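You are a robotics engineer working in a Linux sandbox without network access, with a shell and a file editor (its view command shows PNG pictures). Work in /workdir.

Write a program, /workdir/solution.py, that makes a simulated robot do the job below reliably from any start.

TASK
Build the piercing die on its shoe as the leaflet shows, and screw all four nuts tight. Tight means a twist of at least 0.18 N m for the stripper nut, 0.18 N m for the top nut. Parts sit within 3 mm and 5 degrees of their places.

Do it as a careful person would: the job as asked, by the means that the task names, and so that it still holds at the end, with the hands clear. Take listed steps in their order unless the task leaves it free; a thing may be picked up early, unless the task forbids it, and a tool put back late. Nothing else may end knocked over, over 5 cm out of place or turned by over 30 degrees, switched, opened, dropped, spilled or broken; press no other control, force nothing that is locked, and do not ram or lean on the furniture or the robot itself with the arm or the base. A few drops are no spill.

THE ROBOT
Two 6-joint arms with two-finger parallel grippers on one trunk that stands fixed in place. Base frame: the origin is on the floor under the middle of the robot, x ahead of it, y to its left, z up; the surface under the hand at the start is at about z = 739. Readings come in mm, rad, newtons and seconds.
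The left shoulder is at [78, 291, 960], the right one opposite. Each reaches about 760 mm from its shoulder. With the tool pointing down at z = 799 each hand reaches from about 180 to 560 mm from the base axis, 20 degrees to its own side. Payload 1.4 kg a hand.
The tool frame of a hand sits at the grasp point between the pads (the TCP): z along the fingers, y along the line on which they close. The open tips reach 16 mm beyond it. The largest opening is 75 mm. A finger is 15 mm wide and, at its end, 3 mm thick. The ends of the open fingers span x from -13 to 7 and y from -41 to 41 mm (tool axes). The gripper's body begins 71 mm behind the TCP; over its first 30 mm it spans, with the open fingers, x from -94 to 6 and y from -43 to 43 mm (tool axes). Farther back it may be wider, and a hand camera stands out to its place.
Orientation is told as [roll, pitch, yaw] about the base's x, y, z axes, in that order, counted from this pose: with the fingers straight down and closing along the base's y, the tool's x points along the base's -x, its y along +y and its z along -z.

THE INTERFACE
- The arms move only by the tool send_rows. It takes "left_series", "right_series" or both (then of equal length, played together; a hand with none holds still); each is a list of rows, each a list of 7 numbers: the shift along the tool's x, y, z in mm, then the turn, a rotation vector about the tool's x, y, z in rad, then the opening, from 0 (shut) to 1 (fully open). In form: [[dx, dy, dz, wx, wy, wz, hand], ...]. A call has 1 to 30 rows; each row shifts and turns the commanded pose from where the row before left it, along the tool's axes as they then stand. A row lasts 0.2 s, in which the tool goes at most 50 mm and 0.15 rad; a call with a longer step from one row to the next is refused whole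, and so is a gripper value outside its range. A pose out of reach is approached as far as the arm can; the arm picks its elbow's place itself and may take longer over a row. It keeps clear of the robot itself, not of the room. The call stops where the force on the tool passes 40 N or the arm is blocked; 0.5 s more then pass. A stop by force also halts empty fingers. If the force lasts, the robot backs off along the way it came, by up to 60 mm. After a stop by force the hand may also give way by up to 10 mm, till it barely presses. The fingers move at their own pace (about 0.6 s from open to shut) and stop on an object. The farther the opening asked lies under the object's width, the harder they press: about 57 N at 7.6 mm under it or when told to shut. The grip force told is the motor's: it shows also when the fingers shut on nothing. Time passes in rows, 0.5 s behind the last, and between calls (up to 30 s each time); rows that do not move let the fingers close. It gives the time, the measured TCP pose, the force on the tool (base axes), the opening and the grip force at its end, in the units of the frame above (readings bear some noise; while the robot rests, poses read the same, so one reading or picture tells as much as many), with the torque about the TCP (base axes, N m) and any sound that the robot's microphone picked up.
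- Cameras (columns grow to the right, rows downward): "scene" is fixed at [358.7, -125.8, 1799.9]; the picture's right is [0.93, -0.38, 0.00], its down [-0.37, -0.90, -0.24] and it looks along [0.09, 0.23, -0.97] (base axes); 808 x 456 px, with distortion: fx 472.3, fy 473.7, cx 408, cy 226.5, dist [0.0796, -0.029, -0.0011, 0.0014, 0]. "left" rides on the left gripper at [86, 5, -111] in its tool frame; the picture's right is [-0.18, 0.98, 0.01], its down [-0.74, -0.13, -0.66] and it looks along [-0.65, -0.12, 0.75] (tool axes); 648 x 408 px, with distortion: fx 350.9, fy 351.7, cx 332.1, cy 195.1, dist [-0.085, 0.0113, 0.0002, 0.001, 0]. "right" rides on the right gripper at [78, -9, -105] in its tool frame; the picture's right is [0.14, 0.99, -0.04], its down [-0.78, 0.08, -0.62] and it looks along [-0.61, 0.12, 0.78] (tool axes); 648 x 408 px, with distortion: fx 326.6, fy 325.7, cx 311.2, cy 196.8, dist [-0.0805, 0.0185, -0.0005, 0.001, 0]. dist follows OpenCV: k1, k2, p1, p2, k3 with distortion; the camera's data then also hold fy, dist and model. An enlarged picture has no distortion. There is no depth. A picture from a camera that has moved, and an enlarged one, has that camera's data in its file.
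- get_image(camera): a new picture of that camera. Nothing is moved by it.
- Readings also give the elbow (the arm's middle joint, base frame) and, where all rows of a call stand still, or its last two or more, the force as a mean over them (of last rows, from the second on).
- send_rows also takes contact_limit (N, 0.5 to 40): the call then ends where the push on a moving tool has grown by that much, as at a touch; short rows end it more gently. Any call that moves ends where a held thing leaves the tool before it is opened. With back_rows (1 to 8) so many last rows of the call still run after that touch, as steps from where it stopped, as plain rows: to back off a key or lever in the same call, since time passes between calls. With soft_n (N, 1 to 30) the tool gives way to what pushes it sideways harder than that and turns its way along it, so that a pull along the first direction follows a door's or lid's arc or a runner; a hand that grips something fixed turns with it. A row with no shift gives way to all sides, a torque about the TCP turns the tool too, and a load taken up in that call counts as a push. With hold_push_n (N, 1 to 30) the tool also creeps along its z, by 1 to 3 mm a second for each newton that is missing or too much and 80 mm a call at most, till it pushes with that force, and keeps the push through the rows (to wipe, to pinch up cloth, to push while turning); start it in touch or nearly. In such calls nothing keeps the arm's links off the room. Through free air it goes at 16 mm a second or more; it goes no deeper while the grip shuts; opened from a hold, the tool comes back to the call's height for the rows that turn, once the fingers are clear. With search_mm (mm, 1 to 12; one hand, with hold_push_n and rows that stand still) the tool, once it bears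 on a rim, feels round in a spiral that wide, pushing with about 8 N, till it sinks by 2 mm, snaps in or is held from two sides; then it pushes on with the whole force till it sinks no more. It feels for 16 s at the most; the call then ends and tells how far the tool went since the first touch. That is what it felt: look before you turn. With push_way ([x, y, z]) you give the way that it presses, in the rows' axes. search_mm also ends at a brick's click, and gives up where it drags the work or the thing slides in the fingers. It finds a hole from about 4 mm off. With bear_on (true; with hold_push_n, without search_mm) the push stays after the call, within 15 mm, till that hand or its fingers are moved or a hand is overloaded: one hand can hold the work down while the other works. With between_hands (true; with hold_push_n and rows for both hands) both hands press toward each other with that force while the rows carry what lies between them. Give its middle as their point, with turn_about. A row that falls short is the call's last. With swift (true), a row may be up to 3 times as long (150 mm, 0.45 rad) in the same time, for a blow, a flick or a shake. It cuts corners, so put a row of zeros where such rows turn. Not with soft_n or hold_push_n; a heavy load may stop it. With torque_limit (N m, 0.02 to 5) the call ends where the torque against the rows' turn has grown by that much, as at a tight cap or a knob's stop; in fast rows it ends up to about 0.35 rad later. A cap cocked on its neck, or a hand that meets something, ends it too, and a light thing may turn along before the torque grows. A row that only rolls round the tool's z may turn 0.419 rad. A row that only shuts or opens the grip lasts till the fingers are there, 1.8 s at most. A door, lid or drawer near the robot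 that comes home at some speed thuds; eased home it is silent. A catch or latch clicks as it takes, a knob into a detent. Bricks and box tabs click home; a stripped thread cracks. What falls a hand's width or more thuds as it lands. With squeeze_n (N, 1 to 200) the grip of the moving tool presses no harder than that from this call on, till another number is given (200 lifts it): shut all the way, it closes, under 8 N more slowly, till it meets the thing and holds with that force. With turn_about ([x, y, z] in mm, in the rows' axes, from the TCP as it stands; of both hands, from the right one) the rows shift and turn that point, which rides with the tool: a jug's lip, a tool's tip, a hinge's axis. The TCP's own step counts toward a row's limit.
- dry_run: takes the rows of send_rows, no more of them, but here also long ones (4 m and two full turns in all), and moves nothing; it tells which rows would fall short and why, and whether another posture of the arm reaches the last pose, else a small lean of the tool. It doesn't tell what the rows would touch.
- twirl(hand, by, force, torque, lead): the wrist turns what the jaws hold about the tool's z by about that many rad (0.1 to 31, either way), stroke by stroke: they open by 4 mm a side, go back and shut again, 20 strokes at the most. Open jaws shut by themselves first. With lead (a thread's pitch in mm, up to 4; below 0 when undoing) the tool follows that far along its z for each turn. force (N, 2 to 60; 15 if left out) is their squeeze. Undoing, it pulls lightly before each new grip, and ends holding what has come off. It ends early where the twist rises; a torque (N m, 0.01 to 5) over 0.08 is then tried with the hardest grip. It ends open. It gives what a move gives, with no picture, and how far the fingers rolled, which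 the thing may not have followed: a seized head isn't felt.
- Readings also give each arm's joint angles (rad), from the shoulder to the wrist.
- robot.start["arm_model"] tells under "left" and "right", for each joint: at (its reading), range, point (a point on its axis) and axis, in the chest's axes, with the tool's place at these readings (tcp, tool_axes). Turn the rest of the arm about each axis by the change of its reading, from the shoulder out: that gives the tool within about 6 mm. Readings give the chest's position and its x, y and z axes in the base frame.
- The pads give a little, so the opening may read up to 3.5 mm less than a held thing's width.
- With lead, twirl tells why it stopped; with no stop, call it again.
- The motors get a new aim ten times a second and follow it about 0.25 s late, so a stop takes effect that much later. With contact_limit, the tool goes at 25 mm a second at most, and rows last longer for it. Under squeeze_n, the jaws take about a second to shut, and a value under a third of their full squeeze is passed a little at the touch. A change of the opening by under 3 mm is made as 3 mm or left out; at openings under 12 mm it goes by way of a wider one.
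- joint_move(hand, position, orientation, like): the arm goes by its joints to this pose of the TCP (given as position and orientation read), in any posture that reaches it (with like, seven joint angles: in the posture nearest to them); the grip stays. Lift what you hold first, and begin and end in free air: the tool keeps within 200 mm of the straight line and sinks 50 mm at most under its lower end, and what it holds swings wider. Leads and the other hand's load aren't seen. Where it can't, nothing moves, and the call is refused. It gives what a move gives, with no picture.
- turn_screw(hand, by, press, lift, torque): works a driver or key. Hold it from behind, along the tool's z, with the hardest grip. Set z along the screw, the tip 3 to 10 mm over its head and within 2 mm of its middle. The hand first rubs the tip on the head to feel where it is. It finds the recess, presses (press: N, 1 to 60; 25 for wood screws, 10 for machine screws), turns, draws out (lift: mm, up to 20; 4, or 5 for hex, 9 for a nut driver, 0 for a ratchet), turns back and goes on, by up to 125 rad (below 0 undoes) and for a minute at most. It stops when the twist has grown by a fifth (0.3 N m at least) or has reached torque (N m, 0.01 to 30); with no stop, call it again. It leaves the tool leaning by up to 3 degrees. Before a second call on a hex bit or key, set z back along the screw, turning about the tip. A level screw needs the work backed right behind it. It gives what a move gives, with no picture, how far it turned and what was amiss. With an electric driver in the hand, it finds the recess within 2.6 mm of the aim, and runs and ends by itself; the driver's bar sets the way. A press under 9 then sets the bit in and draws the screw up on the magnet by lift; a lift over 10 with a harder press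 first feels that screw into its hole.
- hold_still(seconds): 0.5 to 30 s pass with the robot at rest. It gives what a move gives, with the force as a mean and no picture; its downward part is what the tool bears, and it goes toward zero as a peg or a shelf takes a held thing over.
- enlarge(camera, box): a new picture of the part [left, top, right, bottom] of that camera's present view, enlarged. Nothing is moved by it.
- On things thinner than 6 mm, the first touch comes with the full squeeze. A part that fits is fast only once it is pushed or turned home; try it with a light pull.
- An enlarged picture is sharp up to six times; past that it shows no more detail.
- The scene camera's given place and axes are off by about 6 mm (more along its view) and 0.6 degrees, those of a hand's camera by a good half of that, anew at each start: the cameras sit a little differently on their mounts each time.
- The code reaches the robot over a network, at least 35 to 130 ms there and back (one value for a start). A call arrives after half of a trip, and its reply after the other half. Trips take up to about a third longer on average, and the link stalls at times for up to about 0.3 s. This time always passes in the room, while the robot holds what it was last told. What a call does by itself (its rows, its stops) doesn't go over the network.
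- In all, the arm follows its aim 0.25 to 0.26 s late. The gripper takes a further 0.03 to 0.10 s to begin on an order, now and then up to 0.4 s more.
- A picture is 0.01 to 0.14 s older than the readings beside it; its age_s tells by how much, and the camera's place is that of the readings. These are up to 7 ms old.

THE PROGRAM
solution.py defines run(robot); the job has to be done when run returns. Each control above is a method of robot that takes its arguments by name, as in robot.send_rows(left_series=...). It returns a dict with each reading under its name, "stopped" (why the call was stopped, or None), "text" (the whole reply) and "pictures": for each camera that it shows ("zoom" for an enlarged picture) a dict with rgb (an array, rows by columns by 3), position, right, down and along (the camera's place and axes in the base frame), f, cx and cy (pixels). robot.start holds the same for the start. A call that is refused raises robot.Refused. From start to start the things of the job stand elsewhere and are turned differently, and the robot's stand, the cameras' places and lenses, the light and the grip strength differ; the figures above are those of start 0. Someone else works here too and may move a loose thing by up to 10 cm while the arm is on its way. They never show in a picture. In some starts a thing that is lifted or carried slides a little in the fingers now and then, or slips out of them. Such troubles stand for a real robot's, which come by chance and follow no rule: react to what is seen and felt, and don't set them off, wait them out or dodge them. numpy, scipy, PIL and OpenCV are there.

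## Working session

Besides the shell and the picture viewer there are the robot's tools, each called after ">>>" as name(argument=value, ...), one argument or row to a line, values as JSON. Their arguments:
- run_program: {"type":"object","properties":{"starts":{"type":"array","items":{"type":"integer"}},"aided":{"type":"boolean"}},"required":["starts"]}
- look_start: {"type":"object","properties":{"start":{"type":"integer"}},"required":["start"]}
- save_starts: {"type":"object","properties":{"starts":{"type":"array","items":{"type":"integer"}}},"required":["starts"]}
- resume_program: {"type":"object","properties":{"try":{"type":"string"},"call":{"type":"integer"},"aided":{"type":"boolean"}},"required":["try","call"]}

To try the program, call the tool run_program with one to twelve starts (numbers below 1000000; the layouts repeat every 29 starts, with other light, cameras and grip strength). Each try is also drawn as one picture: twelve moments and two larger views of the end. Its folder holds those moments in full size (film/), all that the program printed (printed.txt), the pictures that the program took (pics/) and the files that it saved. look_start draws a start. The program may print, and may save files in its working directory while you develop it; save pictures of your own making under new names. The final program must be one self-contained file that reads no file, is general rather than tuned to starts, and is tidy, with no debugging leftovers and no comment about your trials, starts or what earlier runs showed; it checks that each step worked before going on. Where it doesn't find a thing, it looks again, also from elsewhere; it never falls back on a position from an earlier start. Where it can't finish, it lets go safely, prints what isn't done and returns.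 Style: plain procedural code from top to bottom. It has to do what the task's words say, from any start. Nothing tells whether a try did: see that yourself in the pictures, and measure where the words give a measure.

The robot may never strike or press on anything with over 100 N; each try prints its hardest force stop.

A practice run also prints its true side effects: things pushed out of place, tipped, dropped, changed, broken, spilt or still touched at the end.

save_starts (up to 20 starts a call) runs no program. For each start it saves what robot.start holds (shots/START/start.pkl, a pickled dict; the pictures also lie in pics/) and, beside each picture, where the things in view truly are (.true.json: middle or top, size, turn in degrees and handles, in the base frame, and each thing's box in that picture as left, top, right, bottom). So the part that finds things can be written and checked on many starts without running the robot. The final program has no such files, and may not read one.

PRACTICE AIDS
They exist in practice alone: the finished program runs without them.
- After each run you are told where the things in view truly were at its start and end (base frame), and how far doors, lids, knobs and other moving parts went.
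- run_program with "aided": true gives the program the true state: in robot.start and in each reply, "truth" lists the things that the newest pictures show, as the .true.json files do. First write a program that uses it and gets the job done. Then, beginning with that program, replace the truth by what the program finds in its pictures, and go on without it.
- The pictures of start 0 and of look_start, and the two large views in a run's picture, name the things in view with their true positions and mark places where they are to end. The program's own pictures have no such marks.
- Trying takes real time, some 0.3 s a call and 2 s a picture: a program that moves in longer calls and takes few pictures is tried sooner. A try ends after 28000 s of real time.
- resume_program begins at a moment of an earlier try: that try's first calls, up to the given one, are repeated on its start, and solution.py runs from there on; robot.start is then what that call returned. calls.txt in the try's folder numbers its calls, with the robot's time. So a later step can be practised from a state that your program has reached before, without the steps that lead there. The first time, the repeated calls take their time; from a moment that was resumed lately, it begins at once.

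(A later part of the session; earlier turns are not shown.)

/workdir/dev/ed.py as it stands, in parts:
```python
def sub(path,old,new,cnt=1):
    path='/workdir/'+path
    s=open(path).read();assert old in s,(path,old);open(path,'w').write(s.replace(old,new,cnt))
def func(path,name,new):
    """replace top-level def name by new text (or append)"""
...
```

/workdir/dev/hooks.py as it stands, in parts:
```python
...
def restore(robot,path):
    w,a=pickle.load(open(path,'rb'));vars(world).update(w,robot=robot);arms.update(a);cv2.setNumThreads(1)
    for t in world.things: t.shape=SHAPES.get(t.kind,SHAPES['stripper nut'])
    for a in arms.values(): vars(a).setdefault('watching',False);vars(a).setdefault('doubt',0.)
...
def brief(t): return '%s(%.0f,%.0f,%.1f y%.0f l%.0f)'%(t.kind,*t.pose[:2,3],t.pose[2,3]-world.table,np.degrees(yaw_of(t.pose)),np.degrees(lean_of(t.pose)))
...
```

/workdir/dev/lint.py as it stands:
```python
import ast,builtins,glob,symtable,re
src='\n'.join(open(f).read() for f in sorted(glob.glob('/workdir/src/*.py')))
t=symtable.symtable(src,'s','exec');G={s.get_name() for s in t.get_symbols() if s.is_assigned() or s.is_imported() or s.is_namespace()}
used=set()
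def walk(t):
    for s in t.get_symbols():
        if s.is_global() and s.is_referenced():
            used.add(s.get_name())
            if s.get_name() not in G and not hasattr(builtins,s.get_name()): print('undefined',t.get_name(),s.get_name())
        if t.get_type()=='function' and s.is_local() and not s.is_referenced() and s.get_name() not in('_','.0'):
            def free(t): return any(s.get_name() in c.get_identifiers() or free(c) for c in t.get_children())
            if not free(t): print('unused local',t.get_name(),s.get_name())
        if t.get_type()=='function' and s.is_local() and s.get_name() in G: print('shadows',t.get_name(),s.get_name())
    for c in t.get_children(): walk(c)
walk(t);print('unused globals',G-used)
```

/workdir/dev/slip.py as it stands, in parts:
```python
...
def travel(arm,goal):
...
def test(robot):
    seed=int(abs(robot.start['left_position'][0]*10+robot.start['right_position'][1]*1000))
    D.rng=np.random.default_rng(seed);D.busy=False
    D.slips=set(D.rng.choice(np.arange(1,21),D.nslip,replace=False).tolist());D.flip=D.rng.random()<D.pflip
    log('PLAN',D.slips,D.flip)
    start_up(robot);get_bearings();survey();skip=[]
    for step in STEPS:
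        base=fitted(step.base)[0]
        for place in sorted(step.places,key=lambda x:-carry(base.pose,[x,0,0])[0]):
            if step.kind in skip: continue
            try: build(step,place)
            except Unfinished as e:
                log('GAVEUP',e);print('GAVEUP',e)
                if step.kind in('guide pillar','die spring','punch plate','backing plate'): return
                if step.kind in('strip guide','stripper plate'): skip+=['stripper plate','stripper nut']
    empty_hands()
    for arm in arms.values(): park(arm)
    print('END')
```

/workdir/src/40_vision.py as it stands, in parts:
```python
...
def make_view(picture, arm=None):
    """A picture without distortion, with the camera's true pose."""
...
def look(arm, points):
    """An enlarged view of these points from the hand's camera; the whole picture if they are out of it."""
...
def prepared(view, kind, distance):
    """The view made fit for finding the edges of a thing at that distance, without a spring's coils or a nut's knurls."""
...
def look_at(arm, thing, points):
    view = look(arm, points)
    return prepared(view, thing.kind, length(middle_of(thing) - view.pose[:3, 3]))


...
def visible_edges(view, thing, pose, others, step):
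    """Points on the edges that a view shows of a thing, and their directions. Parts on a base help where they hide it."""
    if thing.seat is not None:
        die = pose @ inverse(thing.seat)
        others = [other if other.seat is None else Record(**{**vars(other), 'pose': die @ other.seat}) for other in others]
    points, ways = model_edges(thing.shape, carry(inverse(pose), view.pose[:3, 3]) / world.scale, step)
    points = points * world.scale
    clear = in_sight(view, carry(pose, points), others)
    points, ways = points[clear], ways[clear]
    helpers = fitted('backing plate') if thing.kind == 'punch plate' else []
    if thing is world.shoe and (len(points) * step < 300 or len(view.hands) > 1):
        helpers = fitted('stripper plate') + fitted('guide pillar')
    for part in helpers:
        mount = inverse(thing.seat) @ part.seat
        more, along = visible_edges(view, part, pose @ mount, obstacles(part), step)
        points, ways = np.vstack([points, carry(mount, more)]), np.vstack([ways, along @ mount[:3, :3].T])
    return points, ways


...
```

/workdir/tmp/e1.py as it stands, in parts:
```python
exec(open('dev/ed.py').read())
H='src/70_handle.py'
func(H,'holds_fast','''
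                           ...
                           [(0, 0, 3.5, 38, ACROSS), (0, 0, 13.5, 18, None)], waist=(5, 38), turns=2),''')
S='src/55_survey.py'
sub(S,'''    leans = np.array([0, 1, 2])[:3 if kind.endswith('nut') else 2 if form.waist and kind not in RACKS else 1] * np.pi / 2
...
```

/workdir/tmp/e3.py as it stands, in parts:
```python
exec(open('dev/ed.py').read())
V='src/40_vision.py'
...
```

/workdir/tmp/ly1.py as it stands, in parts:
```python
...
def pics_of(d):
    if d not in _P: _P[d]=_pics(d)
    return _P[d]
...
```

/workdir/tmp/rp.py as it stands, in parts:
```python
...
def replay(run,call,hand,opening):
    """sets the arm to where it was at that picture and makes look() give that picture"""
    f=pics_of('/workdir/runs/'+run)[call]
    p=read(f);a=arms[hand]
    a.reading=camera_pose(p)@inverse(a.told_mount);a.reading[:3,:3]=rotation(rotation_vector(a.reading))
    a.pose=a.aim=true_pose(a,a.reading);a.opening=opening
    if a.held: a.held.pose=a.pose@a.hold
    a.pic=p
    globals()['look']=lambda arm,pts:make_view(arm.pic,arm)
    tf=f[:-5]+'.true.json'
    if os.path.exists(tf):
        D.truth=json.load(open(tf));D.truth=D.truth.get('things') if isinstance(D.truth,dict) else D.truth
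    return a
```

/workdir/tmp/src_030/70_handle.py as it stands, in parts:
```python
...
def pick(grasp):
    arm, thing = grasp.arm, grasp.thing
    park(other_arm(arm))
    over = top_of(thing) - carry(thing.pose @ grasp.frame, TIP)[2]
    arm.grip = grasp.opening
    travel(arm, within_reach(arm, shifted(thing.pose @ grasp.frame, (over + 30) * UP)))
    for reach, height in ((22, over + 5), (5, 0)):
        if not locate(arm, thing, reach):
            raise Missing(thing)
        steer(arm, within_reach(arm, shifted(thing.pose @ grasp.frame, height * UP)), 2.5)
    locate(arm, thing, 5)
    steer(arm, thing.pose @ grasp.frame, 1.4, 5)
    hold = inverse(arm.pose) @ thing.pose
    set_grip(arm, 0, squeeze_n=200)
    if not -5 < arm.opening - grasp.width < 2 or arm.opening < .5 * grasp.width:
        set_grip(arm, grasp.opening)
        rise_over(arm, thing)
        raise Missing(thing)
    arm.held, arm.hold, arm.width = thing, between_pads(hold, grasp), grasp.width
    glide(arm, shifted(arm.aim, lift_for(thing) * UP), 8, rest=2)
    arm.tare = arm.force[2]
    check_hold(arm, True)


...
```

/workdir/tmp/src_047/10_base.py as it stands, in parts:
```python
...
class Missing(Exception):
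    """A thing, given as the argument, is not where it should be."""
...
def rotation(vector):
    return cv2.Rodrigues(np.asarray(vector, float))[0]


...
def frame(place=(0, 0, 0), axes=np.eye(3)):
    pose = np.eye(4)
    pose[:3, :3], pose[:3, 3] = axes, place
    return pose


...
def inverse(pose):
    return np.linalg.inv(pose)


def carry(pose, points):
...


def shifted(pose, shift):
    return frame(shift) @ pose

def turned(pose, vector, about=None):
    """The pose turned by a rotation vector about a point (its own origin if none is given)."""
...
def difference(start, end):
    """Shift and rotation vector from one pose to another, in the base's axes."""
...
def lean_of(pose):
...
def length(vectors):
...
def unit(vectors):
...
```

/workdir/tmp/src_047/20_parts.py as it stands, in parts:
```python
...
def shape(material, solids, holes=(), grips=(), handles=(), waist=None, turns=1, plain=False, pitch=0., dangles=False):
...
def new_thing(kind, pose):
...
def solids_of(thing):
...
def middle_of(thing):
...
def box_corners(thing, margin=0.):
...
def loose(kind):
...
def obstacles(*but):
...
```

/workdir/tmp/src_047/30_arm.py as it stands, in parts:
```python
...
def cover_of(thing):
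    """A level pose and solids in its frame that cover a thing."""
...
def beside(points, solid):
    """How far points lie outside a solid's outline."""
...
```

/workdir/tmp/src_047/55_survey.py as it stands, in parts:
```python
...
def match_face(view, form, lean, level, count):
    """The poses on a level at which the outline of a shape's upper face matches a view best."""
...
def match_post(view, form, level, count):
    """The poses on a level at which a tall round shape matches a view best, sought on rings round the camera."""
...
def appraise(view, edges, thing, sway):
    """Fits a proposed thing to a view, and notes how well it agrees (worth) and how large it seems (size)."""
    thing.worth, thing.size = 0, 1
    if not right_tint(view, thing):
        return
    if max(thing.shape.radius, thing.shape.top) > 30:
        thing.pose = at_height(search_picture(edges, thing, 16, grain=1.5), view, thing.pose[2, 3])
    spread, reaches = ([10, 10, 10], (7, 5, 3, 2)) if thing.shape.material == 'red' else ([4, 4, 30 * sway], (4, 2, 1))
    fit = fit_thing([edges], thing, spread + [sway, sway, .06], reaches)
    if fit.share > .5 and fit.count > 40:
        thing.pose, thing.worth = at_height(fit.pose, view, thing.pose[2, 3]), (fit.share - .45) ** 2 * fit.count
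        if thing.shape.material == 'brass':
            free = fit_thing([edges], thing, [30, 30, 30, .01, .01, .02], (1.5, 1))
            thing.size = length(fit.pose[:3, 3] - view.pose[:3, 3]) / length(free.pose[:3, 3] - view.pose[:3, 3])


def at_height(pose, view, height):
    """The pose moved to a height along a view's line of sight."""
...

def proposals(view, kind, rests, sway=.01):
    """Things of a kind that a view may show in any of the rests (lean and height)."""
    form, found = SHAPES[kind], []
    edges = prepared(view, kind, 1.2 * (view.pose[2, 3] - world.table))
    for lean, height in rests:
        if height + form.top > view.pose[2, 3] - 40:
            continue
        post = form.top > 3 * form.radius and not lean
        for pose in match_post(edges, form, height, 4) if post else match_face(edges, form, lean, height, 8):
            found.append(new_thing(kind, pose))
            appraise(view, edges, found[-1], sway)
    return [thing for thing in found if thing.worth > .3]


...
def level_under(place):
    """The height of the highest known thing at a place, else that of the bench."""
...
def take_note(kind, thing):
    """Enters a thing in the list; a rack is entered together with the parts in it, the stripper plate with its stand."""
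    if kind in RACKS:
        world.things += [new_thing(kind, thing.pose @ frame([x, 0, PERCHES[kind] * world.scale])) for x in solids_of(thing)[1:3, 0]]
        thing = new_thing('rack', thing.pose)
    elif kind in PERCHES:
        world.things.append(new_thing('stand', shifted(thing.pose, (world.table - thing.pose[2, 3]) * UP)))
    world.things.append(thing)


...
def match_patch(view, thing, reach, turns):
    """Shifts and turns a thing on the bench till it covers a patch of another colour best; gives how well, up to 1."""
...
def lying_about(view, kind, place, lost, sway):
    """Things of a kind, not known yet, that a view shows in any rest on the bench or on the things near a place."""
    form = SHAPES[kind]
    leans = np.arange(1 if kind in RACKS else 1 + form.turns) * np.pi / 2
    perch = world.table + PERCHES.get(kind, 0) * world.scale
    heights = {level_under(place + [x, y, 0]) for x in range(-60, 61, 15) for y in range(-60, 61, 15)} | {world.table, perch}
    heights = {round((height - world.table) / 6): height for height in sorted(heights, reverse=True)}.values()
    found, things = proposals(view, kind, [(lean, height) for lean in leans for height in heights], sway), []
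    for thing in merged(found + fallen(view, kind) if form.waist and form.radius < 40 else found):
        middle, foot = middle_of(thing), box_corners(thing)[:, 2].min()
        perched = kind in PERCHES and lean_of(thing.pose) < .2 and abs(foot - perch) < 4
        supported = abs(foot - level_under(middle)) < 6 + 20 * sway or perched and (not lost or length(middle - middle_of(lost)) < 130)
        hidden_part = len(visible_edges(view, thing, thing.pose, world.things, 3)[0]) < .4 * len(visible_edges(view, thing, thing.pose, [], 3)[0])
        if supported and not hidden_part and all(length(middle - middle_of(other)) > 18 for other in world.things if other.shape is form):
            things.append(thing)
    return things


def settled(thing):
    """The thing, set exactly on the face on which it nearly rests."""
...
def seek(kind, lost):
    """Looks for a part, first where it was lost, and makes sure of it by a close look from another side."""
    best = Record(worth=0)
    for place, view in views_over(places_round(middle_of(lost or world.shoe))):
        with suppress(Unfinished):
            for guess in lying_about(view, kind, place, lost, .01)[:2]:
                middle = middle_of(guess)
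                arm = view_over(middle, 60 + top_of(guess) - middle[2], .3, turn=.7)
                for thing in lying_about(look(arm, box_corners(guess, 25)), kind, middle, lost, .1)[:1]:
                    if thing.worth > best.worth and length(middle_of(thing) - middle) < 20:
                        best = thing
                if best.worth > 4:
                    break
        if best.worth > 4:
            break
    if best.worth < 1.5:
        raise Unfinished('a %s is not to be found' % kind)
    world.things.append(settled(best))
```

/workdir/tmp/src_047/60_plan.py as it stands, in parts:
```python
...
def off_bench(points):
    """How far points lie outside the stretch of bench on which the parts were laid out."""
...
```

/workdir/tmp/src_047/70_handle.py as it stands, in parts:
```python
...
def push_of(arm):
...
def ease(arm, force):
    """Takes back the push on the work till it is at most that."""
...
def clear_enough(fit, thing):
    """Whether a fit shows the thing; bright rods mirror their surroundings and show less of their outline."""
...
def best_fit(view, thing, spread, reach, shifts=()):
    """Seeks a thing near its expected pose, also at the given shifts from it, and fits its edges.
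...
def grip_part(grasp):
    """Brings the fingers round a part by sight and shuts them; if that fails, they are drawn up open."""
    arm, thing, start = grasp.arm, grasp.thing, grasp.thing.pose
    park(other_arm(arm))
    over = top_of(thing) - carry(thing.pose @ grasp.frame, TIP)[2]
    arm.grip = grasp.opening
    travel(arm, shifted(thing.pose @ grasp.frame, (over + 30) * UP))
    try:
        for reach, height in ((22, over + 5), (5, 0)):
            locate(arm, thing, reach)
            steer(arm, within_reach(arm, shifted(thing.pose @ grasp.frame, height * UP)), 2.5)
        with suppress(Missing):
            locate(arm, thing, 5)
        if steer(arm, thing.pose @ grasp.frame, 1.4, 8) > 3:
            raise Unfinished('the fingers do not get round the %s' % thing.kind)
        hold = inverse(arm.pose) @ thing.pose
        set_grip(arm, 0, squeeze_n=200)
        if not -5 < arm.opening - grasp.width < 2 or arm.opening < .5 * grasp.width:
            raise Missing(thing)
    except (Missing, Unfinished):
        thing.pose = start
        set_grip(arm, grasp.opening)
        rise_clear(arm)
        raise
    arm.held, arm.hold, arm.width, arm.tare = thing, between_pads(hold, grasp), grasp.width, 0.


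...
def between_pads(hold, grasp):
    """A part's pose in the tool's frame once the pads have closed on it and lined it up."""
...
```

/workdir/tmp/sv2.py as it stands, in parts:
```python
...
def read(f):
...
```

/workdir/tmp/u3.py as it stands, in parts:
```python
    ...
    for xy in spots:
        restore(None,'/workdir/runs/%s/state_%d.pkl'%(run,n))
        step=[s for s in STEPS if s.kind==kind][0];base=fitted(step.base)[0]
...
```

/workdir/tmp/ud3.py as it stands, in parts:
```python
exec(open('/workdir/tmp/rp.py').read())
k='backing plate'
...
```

View /workdir/tmp/a.png

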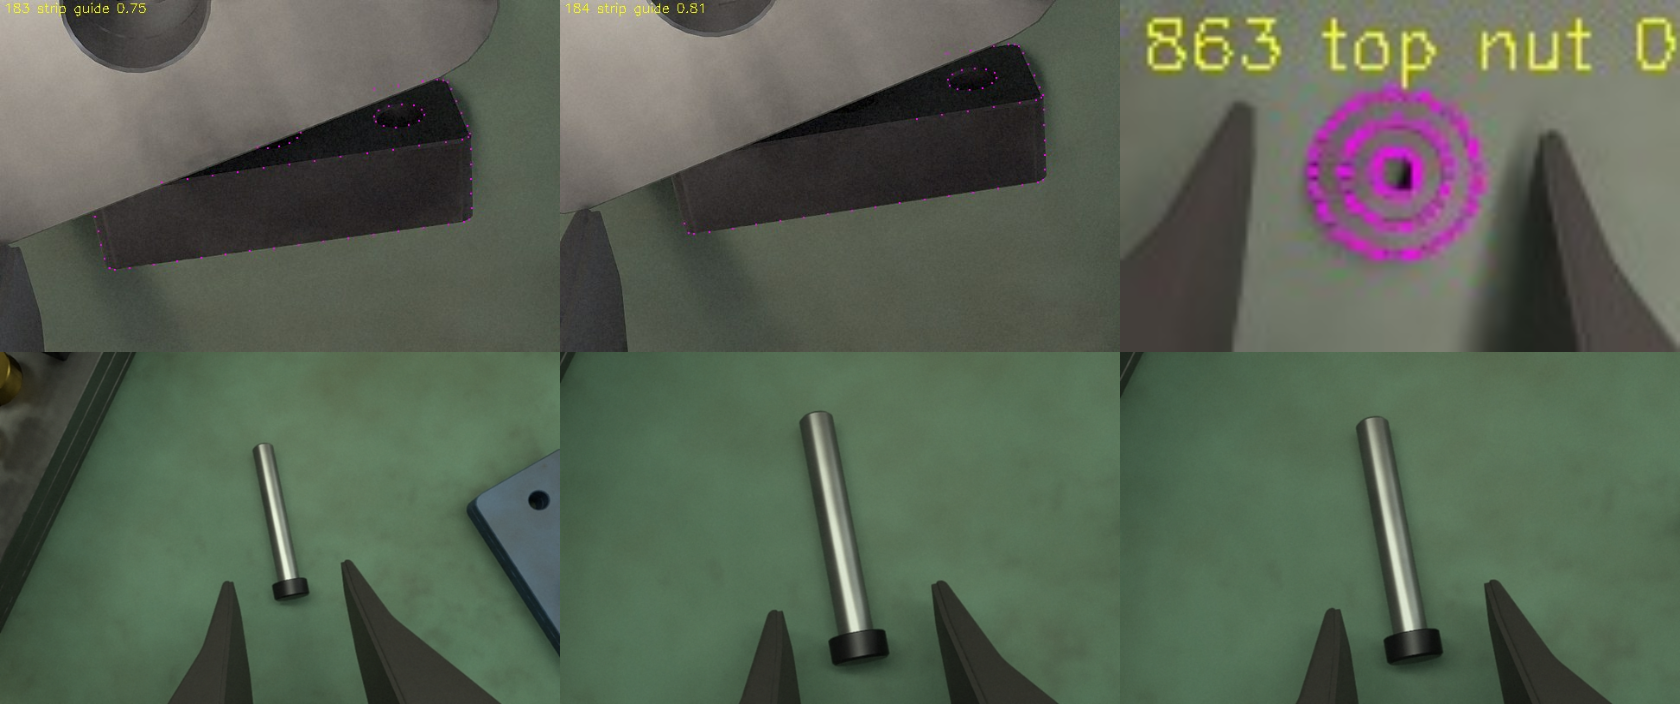

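```bash
cd /workdir && cat > tmp/e4.py <<'E'
exec(open('dev/ed.py').read())
S='src/55_survey.py';H='src/70_handle.py'
sub(S,'if fit.share > .5 and fit.count > 40:','if fit.share > .5 and fit.least > .35 and fit.count > 40:')
sub(S,'''                for thing in lying_about(look(arm, box_corners(guess, 25)), kind, middle, lost, .1)[:1]:''',
'''                for thing in lying_about(look(arm, box_corners(guess, 25)), kind, middle, lost, .1):''')
sub(S,'''    world.things.append(settled(best))
''','''    cover, solids = cover_of(best)
    knocked = [other for step in STEPS for other in loose(step.kind) if abs(box_corners(best)[:, 2].min() - other.pose[2, 3]) < 4
               and lean_of(best.pose) < .1 and beside(carry(inverse(cover), other.pose[:3, 3]), solids[0]) < 5]
    world.things = obstacles(*knocked) + [settled(best)]
''')
sub(S,'''    """Looks for a part, first where it was lost, and makes sure of it by a close look from another side."""''',
'''    """Looks for a part, first where it was lost, and makes sure of it by a close look from another side.
    Parts in whose place it lies have been knocked away, and are sought in their turn.
    """''')
sub(S,'''        supported = abs(foot - level_under(middle)) < 6 + 20 * sway or perched and (not lost or length(middle - middle_of(lost)) < 130)
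''','''        grounds = [level_under(middle)] + [world.table] * bool(.15 < lean_of(thing.pose) < 1)
        supported = abs(foot - grounds).min() < 6 + 20 * sway or perched and (not lost or length(middle - middle_of(lost)) < 130)
''')
sub(S,'''        if supported and not hidden_part and all(length(middle - middle_of(other)) > 18 for other in world.things if other.shape is form):
''','''        sight = unit(middle - view.pose[:3, 3])
        known = any(length(np.cross(sight, middle - middle_of(other))) < 15 for other in world.things if other.shape is form)
        if supported and not hidden_part and not known and off_bench(middle) < 125 + 100 * form.plain:
''')
func(S,'proposals','''
def leaning(thing):
    """Things like a plate that lies flat on the bench, but with an edge up on something next to it."""
    long, wide = solids_of(thing)[0, 2:4]
    for edge in np.array([(long, 0, 0), (-long, 0, 0), (0, wide, 0), (0, -wide, 0)]):
        rise = max(level_under(carry(thing.pose, part * edge)) for part in (.5, 1, 1.5)) - world.table
        for slope in (.55, .9) * np.minimum(rise / length(edge), .75) if rise else ():
            pose = thing.pose @ frame(slope * length(edge) * UP, rotation(np.arcsin(slope) * np.cross(unit(edge), UP)))
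            yield new_thing(thing.kind, pose)


def proposals(view, kind, rests, sway=.01, dropped=False):
    """Things of a kind that a view may show in any of the rests (lean and height); a plate that was dropped may also lean."""
    form, found = SHAPES[kind], []
    edges = prepared(view, kind, 1.2 * (view.pose[2, 3] - world.table))
    for lean, height in rests:
        if height + form.top > view.pose[2, 3] - 40:
            continue
        post = form.top > 3 * form.radius and not lean
        for pose in match_post(edges, form, height, 4) if post else match_face(edges, form, lean, height, 8):
            found.append(new_thing(kind, pose))
            appraise(view, edges, found[-1], sway)
            if dropped and not form.circular and not lean and height == world.table:
                for thing in leaning(new_thing(kind, pose)):
                    thing.pose = at_height(shifted(thing.pose, (height - thing.pose[2, 3]) * UP), view, thing.pose[2, 3])
                    appraise(view, edges, thing, .15)
                    found.append(thing)
    return [thing for thing in found if thing.worth > .3]
'''.replace('(.55, .9) * np.minimum','np.array([.55, .9]) * min'))
sub(S,'for height in heights], sway), []','for height in heights], sway, True), []')
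func(H,'locate','''
def locate(arm, thing, reach, floor=-4.):
    """Measures a thing that lies free, no lower than a floor over the bench. Its lean is known, though a long thing shows the camera's."""
    view = look_at(arm, thing, box_corners(thing, reach + 2))
    if thing.kind in RACKS and lean_of(thing.pose) > .6:        # it mirrors the bench along its edges
        if match_patch(view, thing, reach, (0, -.2, .2)) < .3:
            raise Missing(thing)
    else:
        sway = .015 if thing.shape.radius > 40 else 1e-4
        found = best_fit(view, thing, [reach, reach, 3, sway, sway, .1], reach)
        if not clear_enough(found, thing):
            raise Missing(thing)
        thing.pose = turned(found.pose, difference(found.pose, thing.pose)[3:] * [1, 1, 0])
    thing.pose = at_height(thing.pose, view, thing.pose[2, 3] + max(0, world.table + floor - box_corners(thing)[:, 2].min()))
''')
sub(H,'''        with suppress(Missing):
            locate(arm, thing, 5)
''','''        floor = -4.
        if (arm.pose - thing.pose @ grasp.frame)[2, 3] > 2.5 and push_of(arm) > 9:     # the fingers feel where the bench is
            ease(arm, 7)
            floor = min(carry(arm.pose, TIP)[2] - world.table, 14)
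        with suppress(Missing):
            locate(arm, thing, 5, floor)
''')
sub(H,'''    arm.grip = grasp.opening
    travel(arm, shifted(thing.pose @ grasp.frame, (over''','''    arm.grip, arm.tare = grasp.opening, 0.
    travel(arm, shifted(thing.pose @ grasp.frame, (over''')
sub(H,'''    arm.held, arm.hold, arm.width, arm.tare = thing, between_pads(hold, grasp), grasp.width, 0.''','''    arm.held, arm.hold, arm.width = thing, between_pads(hold, grasp), grasp.width''')
E
python3 tmp/e4.py; cat > tmp/ln.py <<'E'
exec(open('/workdir/tmp/rp.py').read())
for run,st,k,c0,pl in (('124',5,'stripper plate',678,(419,-6)),('127',9,'punch plate',523,(327,-5)),('131',3,'strip guide',276,(459,35))):
    run='047_start'+run;restore(None,'/workdir/runs/%s/state_%d.pkl'%(run,st));P=pics_of('/workdir/runs/'+run)
    world.things=obstacles(min(loose(k),key=lambda t:t.pose[0,3]))
    if k=='punch plate': world.things=obstacles(*loose('stripper plate'))
    for c in [c for c in P if c>=c0 and P[c].split('_')[-1][:-5] in HANDS][:7]:
        a=replay(run,c,P[c].split('_')[-1][:-5],0);v=make_view(a.pic,a);t=time.time()
        r=lying_about(v,k,np.r_[pl,world.table],None,.01)
        print(c,[(brief(x)[len(k):],round(float(x.worth),1)) for x in r[:3]],round(time.time()-t,1))
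E
python3 tmp/ln.py
```

```text
678 [('(419,14,14.4 y85 l33)', 9.0), ('(420,15,8.8 y85 l28)', 0.7)] 1.8
680 [] 0.9
683 [('(418,21,14.4 y84 l32)', 4.0), ('(419,19,8.8 y84 l29)', 3.1), ('(595,336,14.4 y117 l46)', 1.1)] 1.4
685 [('(417,19,14.4 y85 l34)', 14.9), ('(420,15,8.8 y85 l34)', 14.0)] 1.4
688 [('(417,11,14.4 y86 l31)', 4.3), ('(420,15,8.8 y86 l31)', 4.0)] 1.3
690 [('(419,14,8.8 y86 l31)', 10.8), ('(416,10,14.4 y86 l31)', 10.7)] 1.4
692 [('(418,15,14.4 y85 l37)', 13.3)] 1.2
525 [('(316,6,17.0 y116 l28)', 2.8)] 2.3
527 [] 2.1
530 [] 2.7
532 [] 3.0
535 [('(316,7,17.0 y116 l30)', 3.7), ('(368,8,17.0 y109 l44)', 0.3)] 2.4
537 [('(310,16,10.4 y114 l28)', 5.5)] 2.0
539 [] 2.6
277 [('(615,79,5.0 y14 l41)', 23.2), ('(463,-26,5.6 y98 l17)', 22.1)] 6.3
283 [('(464,-27,5.6 y97 l19)', 14.1), ('(468,-35,7.4 y104 l90)', 0.1)] 5.8
289 [('(461,-24,5.6 y97 l18)', 21.0), ('(471,-106,7.4 y45 l90)', 0.7)] 6.6
301 [] 8.6
303 [('(460,-31,5.6 y96 l19)', 11.6), ('(461,-33,7.4 y90 l90)', 0.8)] 5.9
308 [('(616,79,5.0 y14 l42)', 30.0), ('(463,-26,5.6 y98 l17)', 19.2)] 6.2
314 [] 6.3
```

```bash
cd /workdir && cat solution.py && wc src/*.py && python3 dev/lint.py | grep -E "undefined|unused gl"; cat dev/build.py
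```

```text
SRC='/workdir/tmp/src_047'
exec(open('/workdir/dev/hooks.py').read())
exec(open('/workdir/dev/slip.py').read())
D.limit=10000;D.nslip=3;D.pflip=.45
run=guarded(test)
   102    318   2458 src/10_base.py
   116   1048   6973 src/20_parts.py
   273   1914  14382 src/30_arm.py
   345   2530  19216 src/40_vision.py
   159    965   8084 src/50_calib.py
   422   3008  23376 src/55_survey.py
   227   1774  13298 src/60_plan.py
   546   3469  25415 src/70_handle.py
   121    560   4898 src/80_job.py
  2311  15586 118100 total
unused globals {'run', '_'}
import glob,re
parts=[open(f).read().strip('\n') for f in sorted(glob.glob('/workdir/src/*.py'))]
open('/workdir/solution.py','w').write('\n\n\n'.join(parts)+'\n')
print(len(open('/workdir/solution.py').read().splitlines()),'lines')
```

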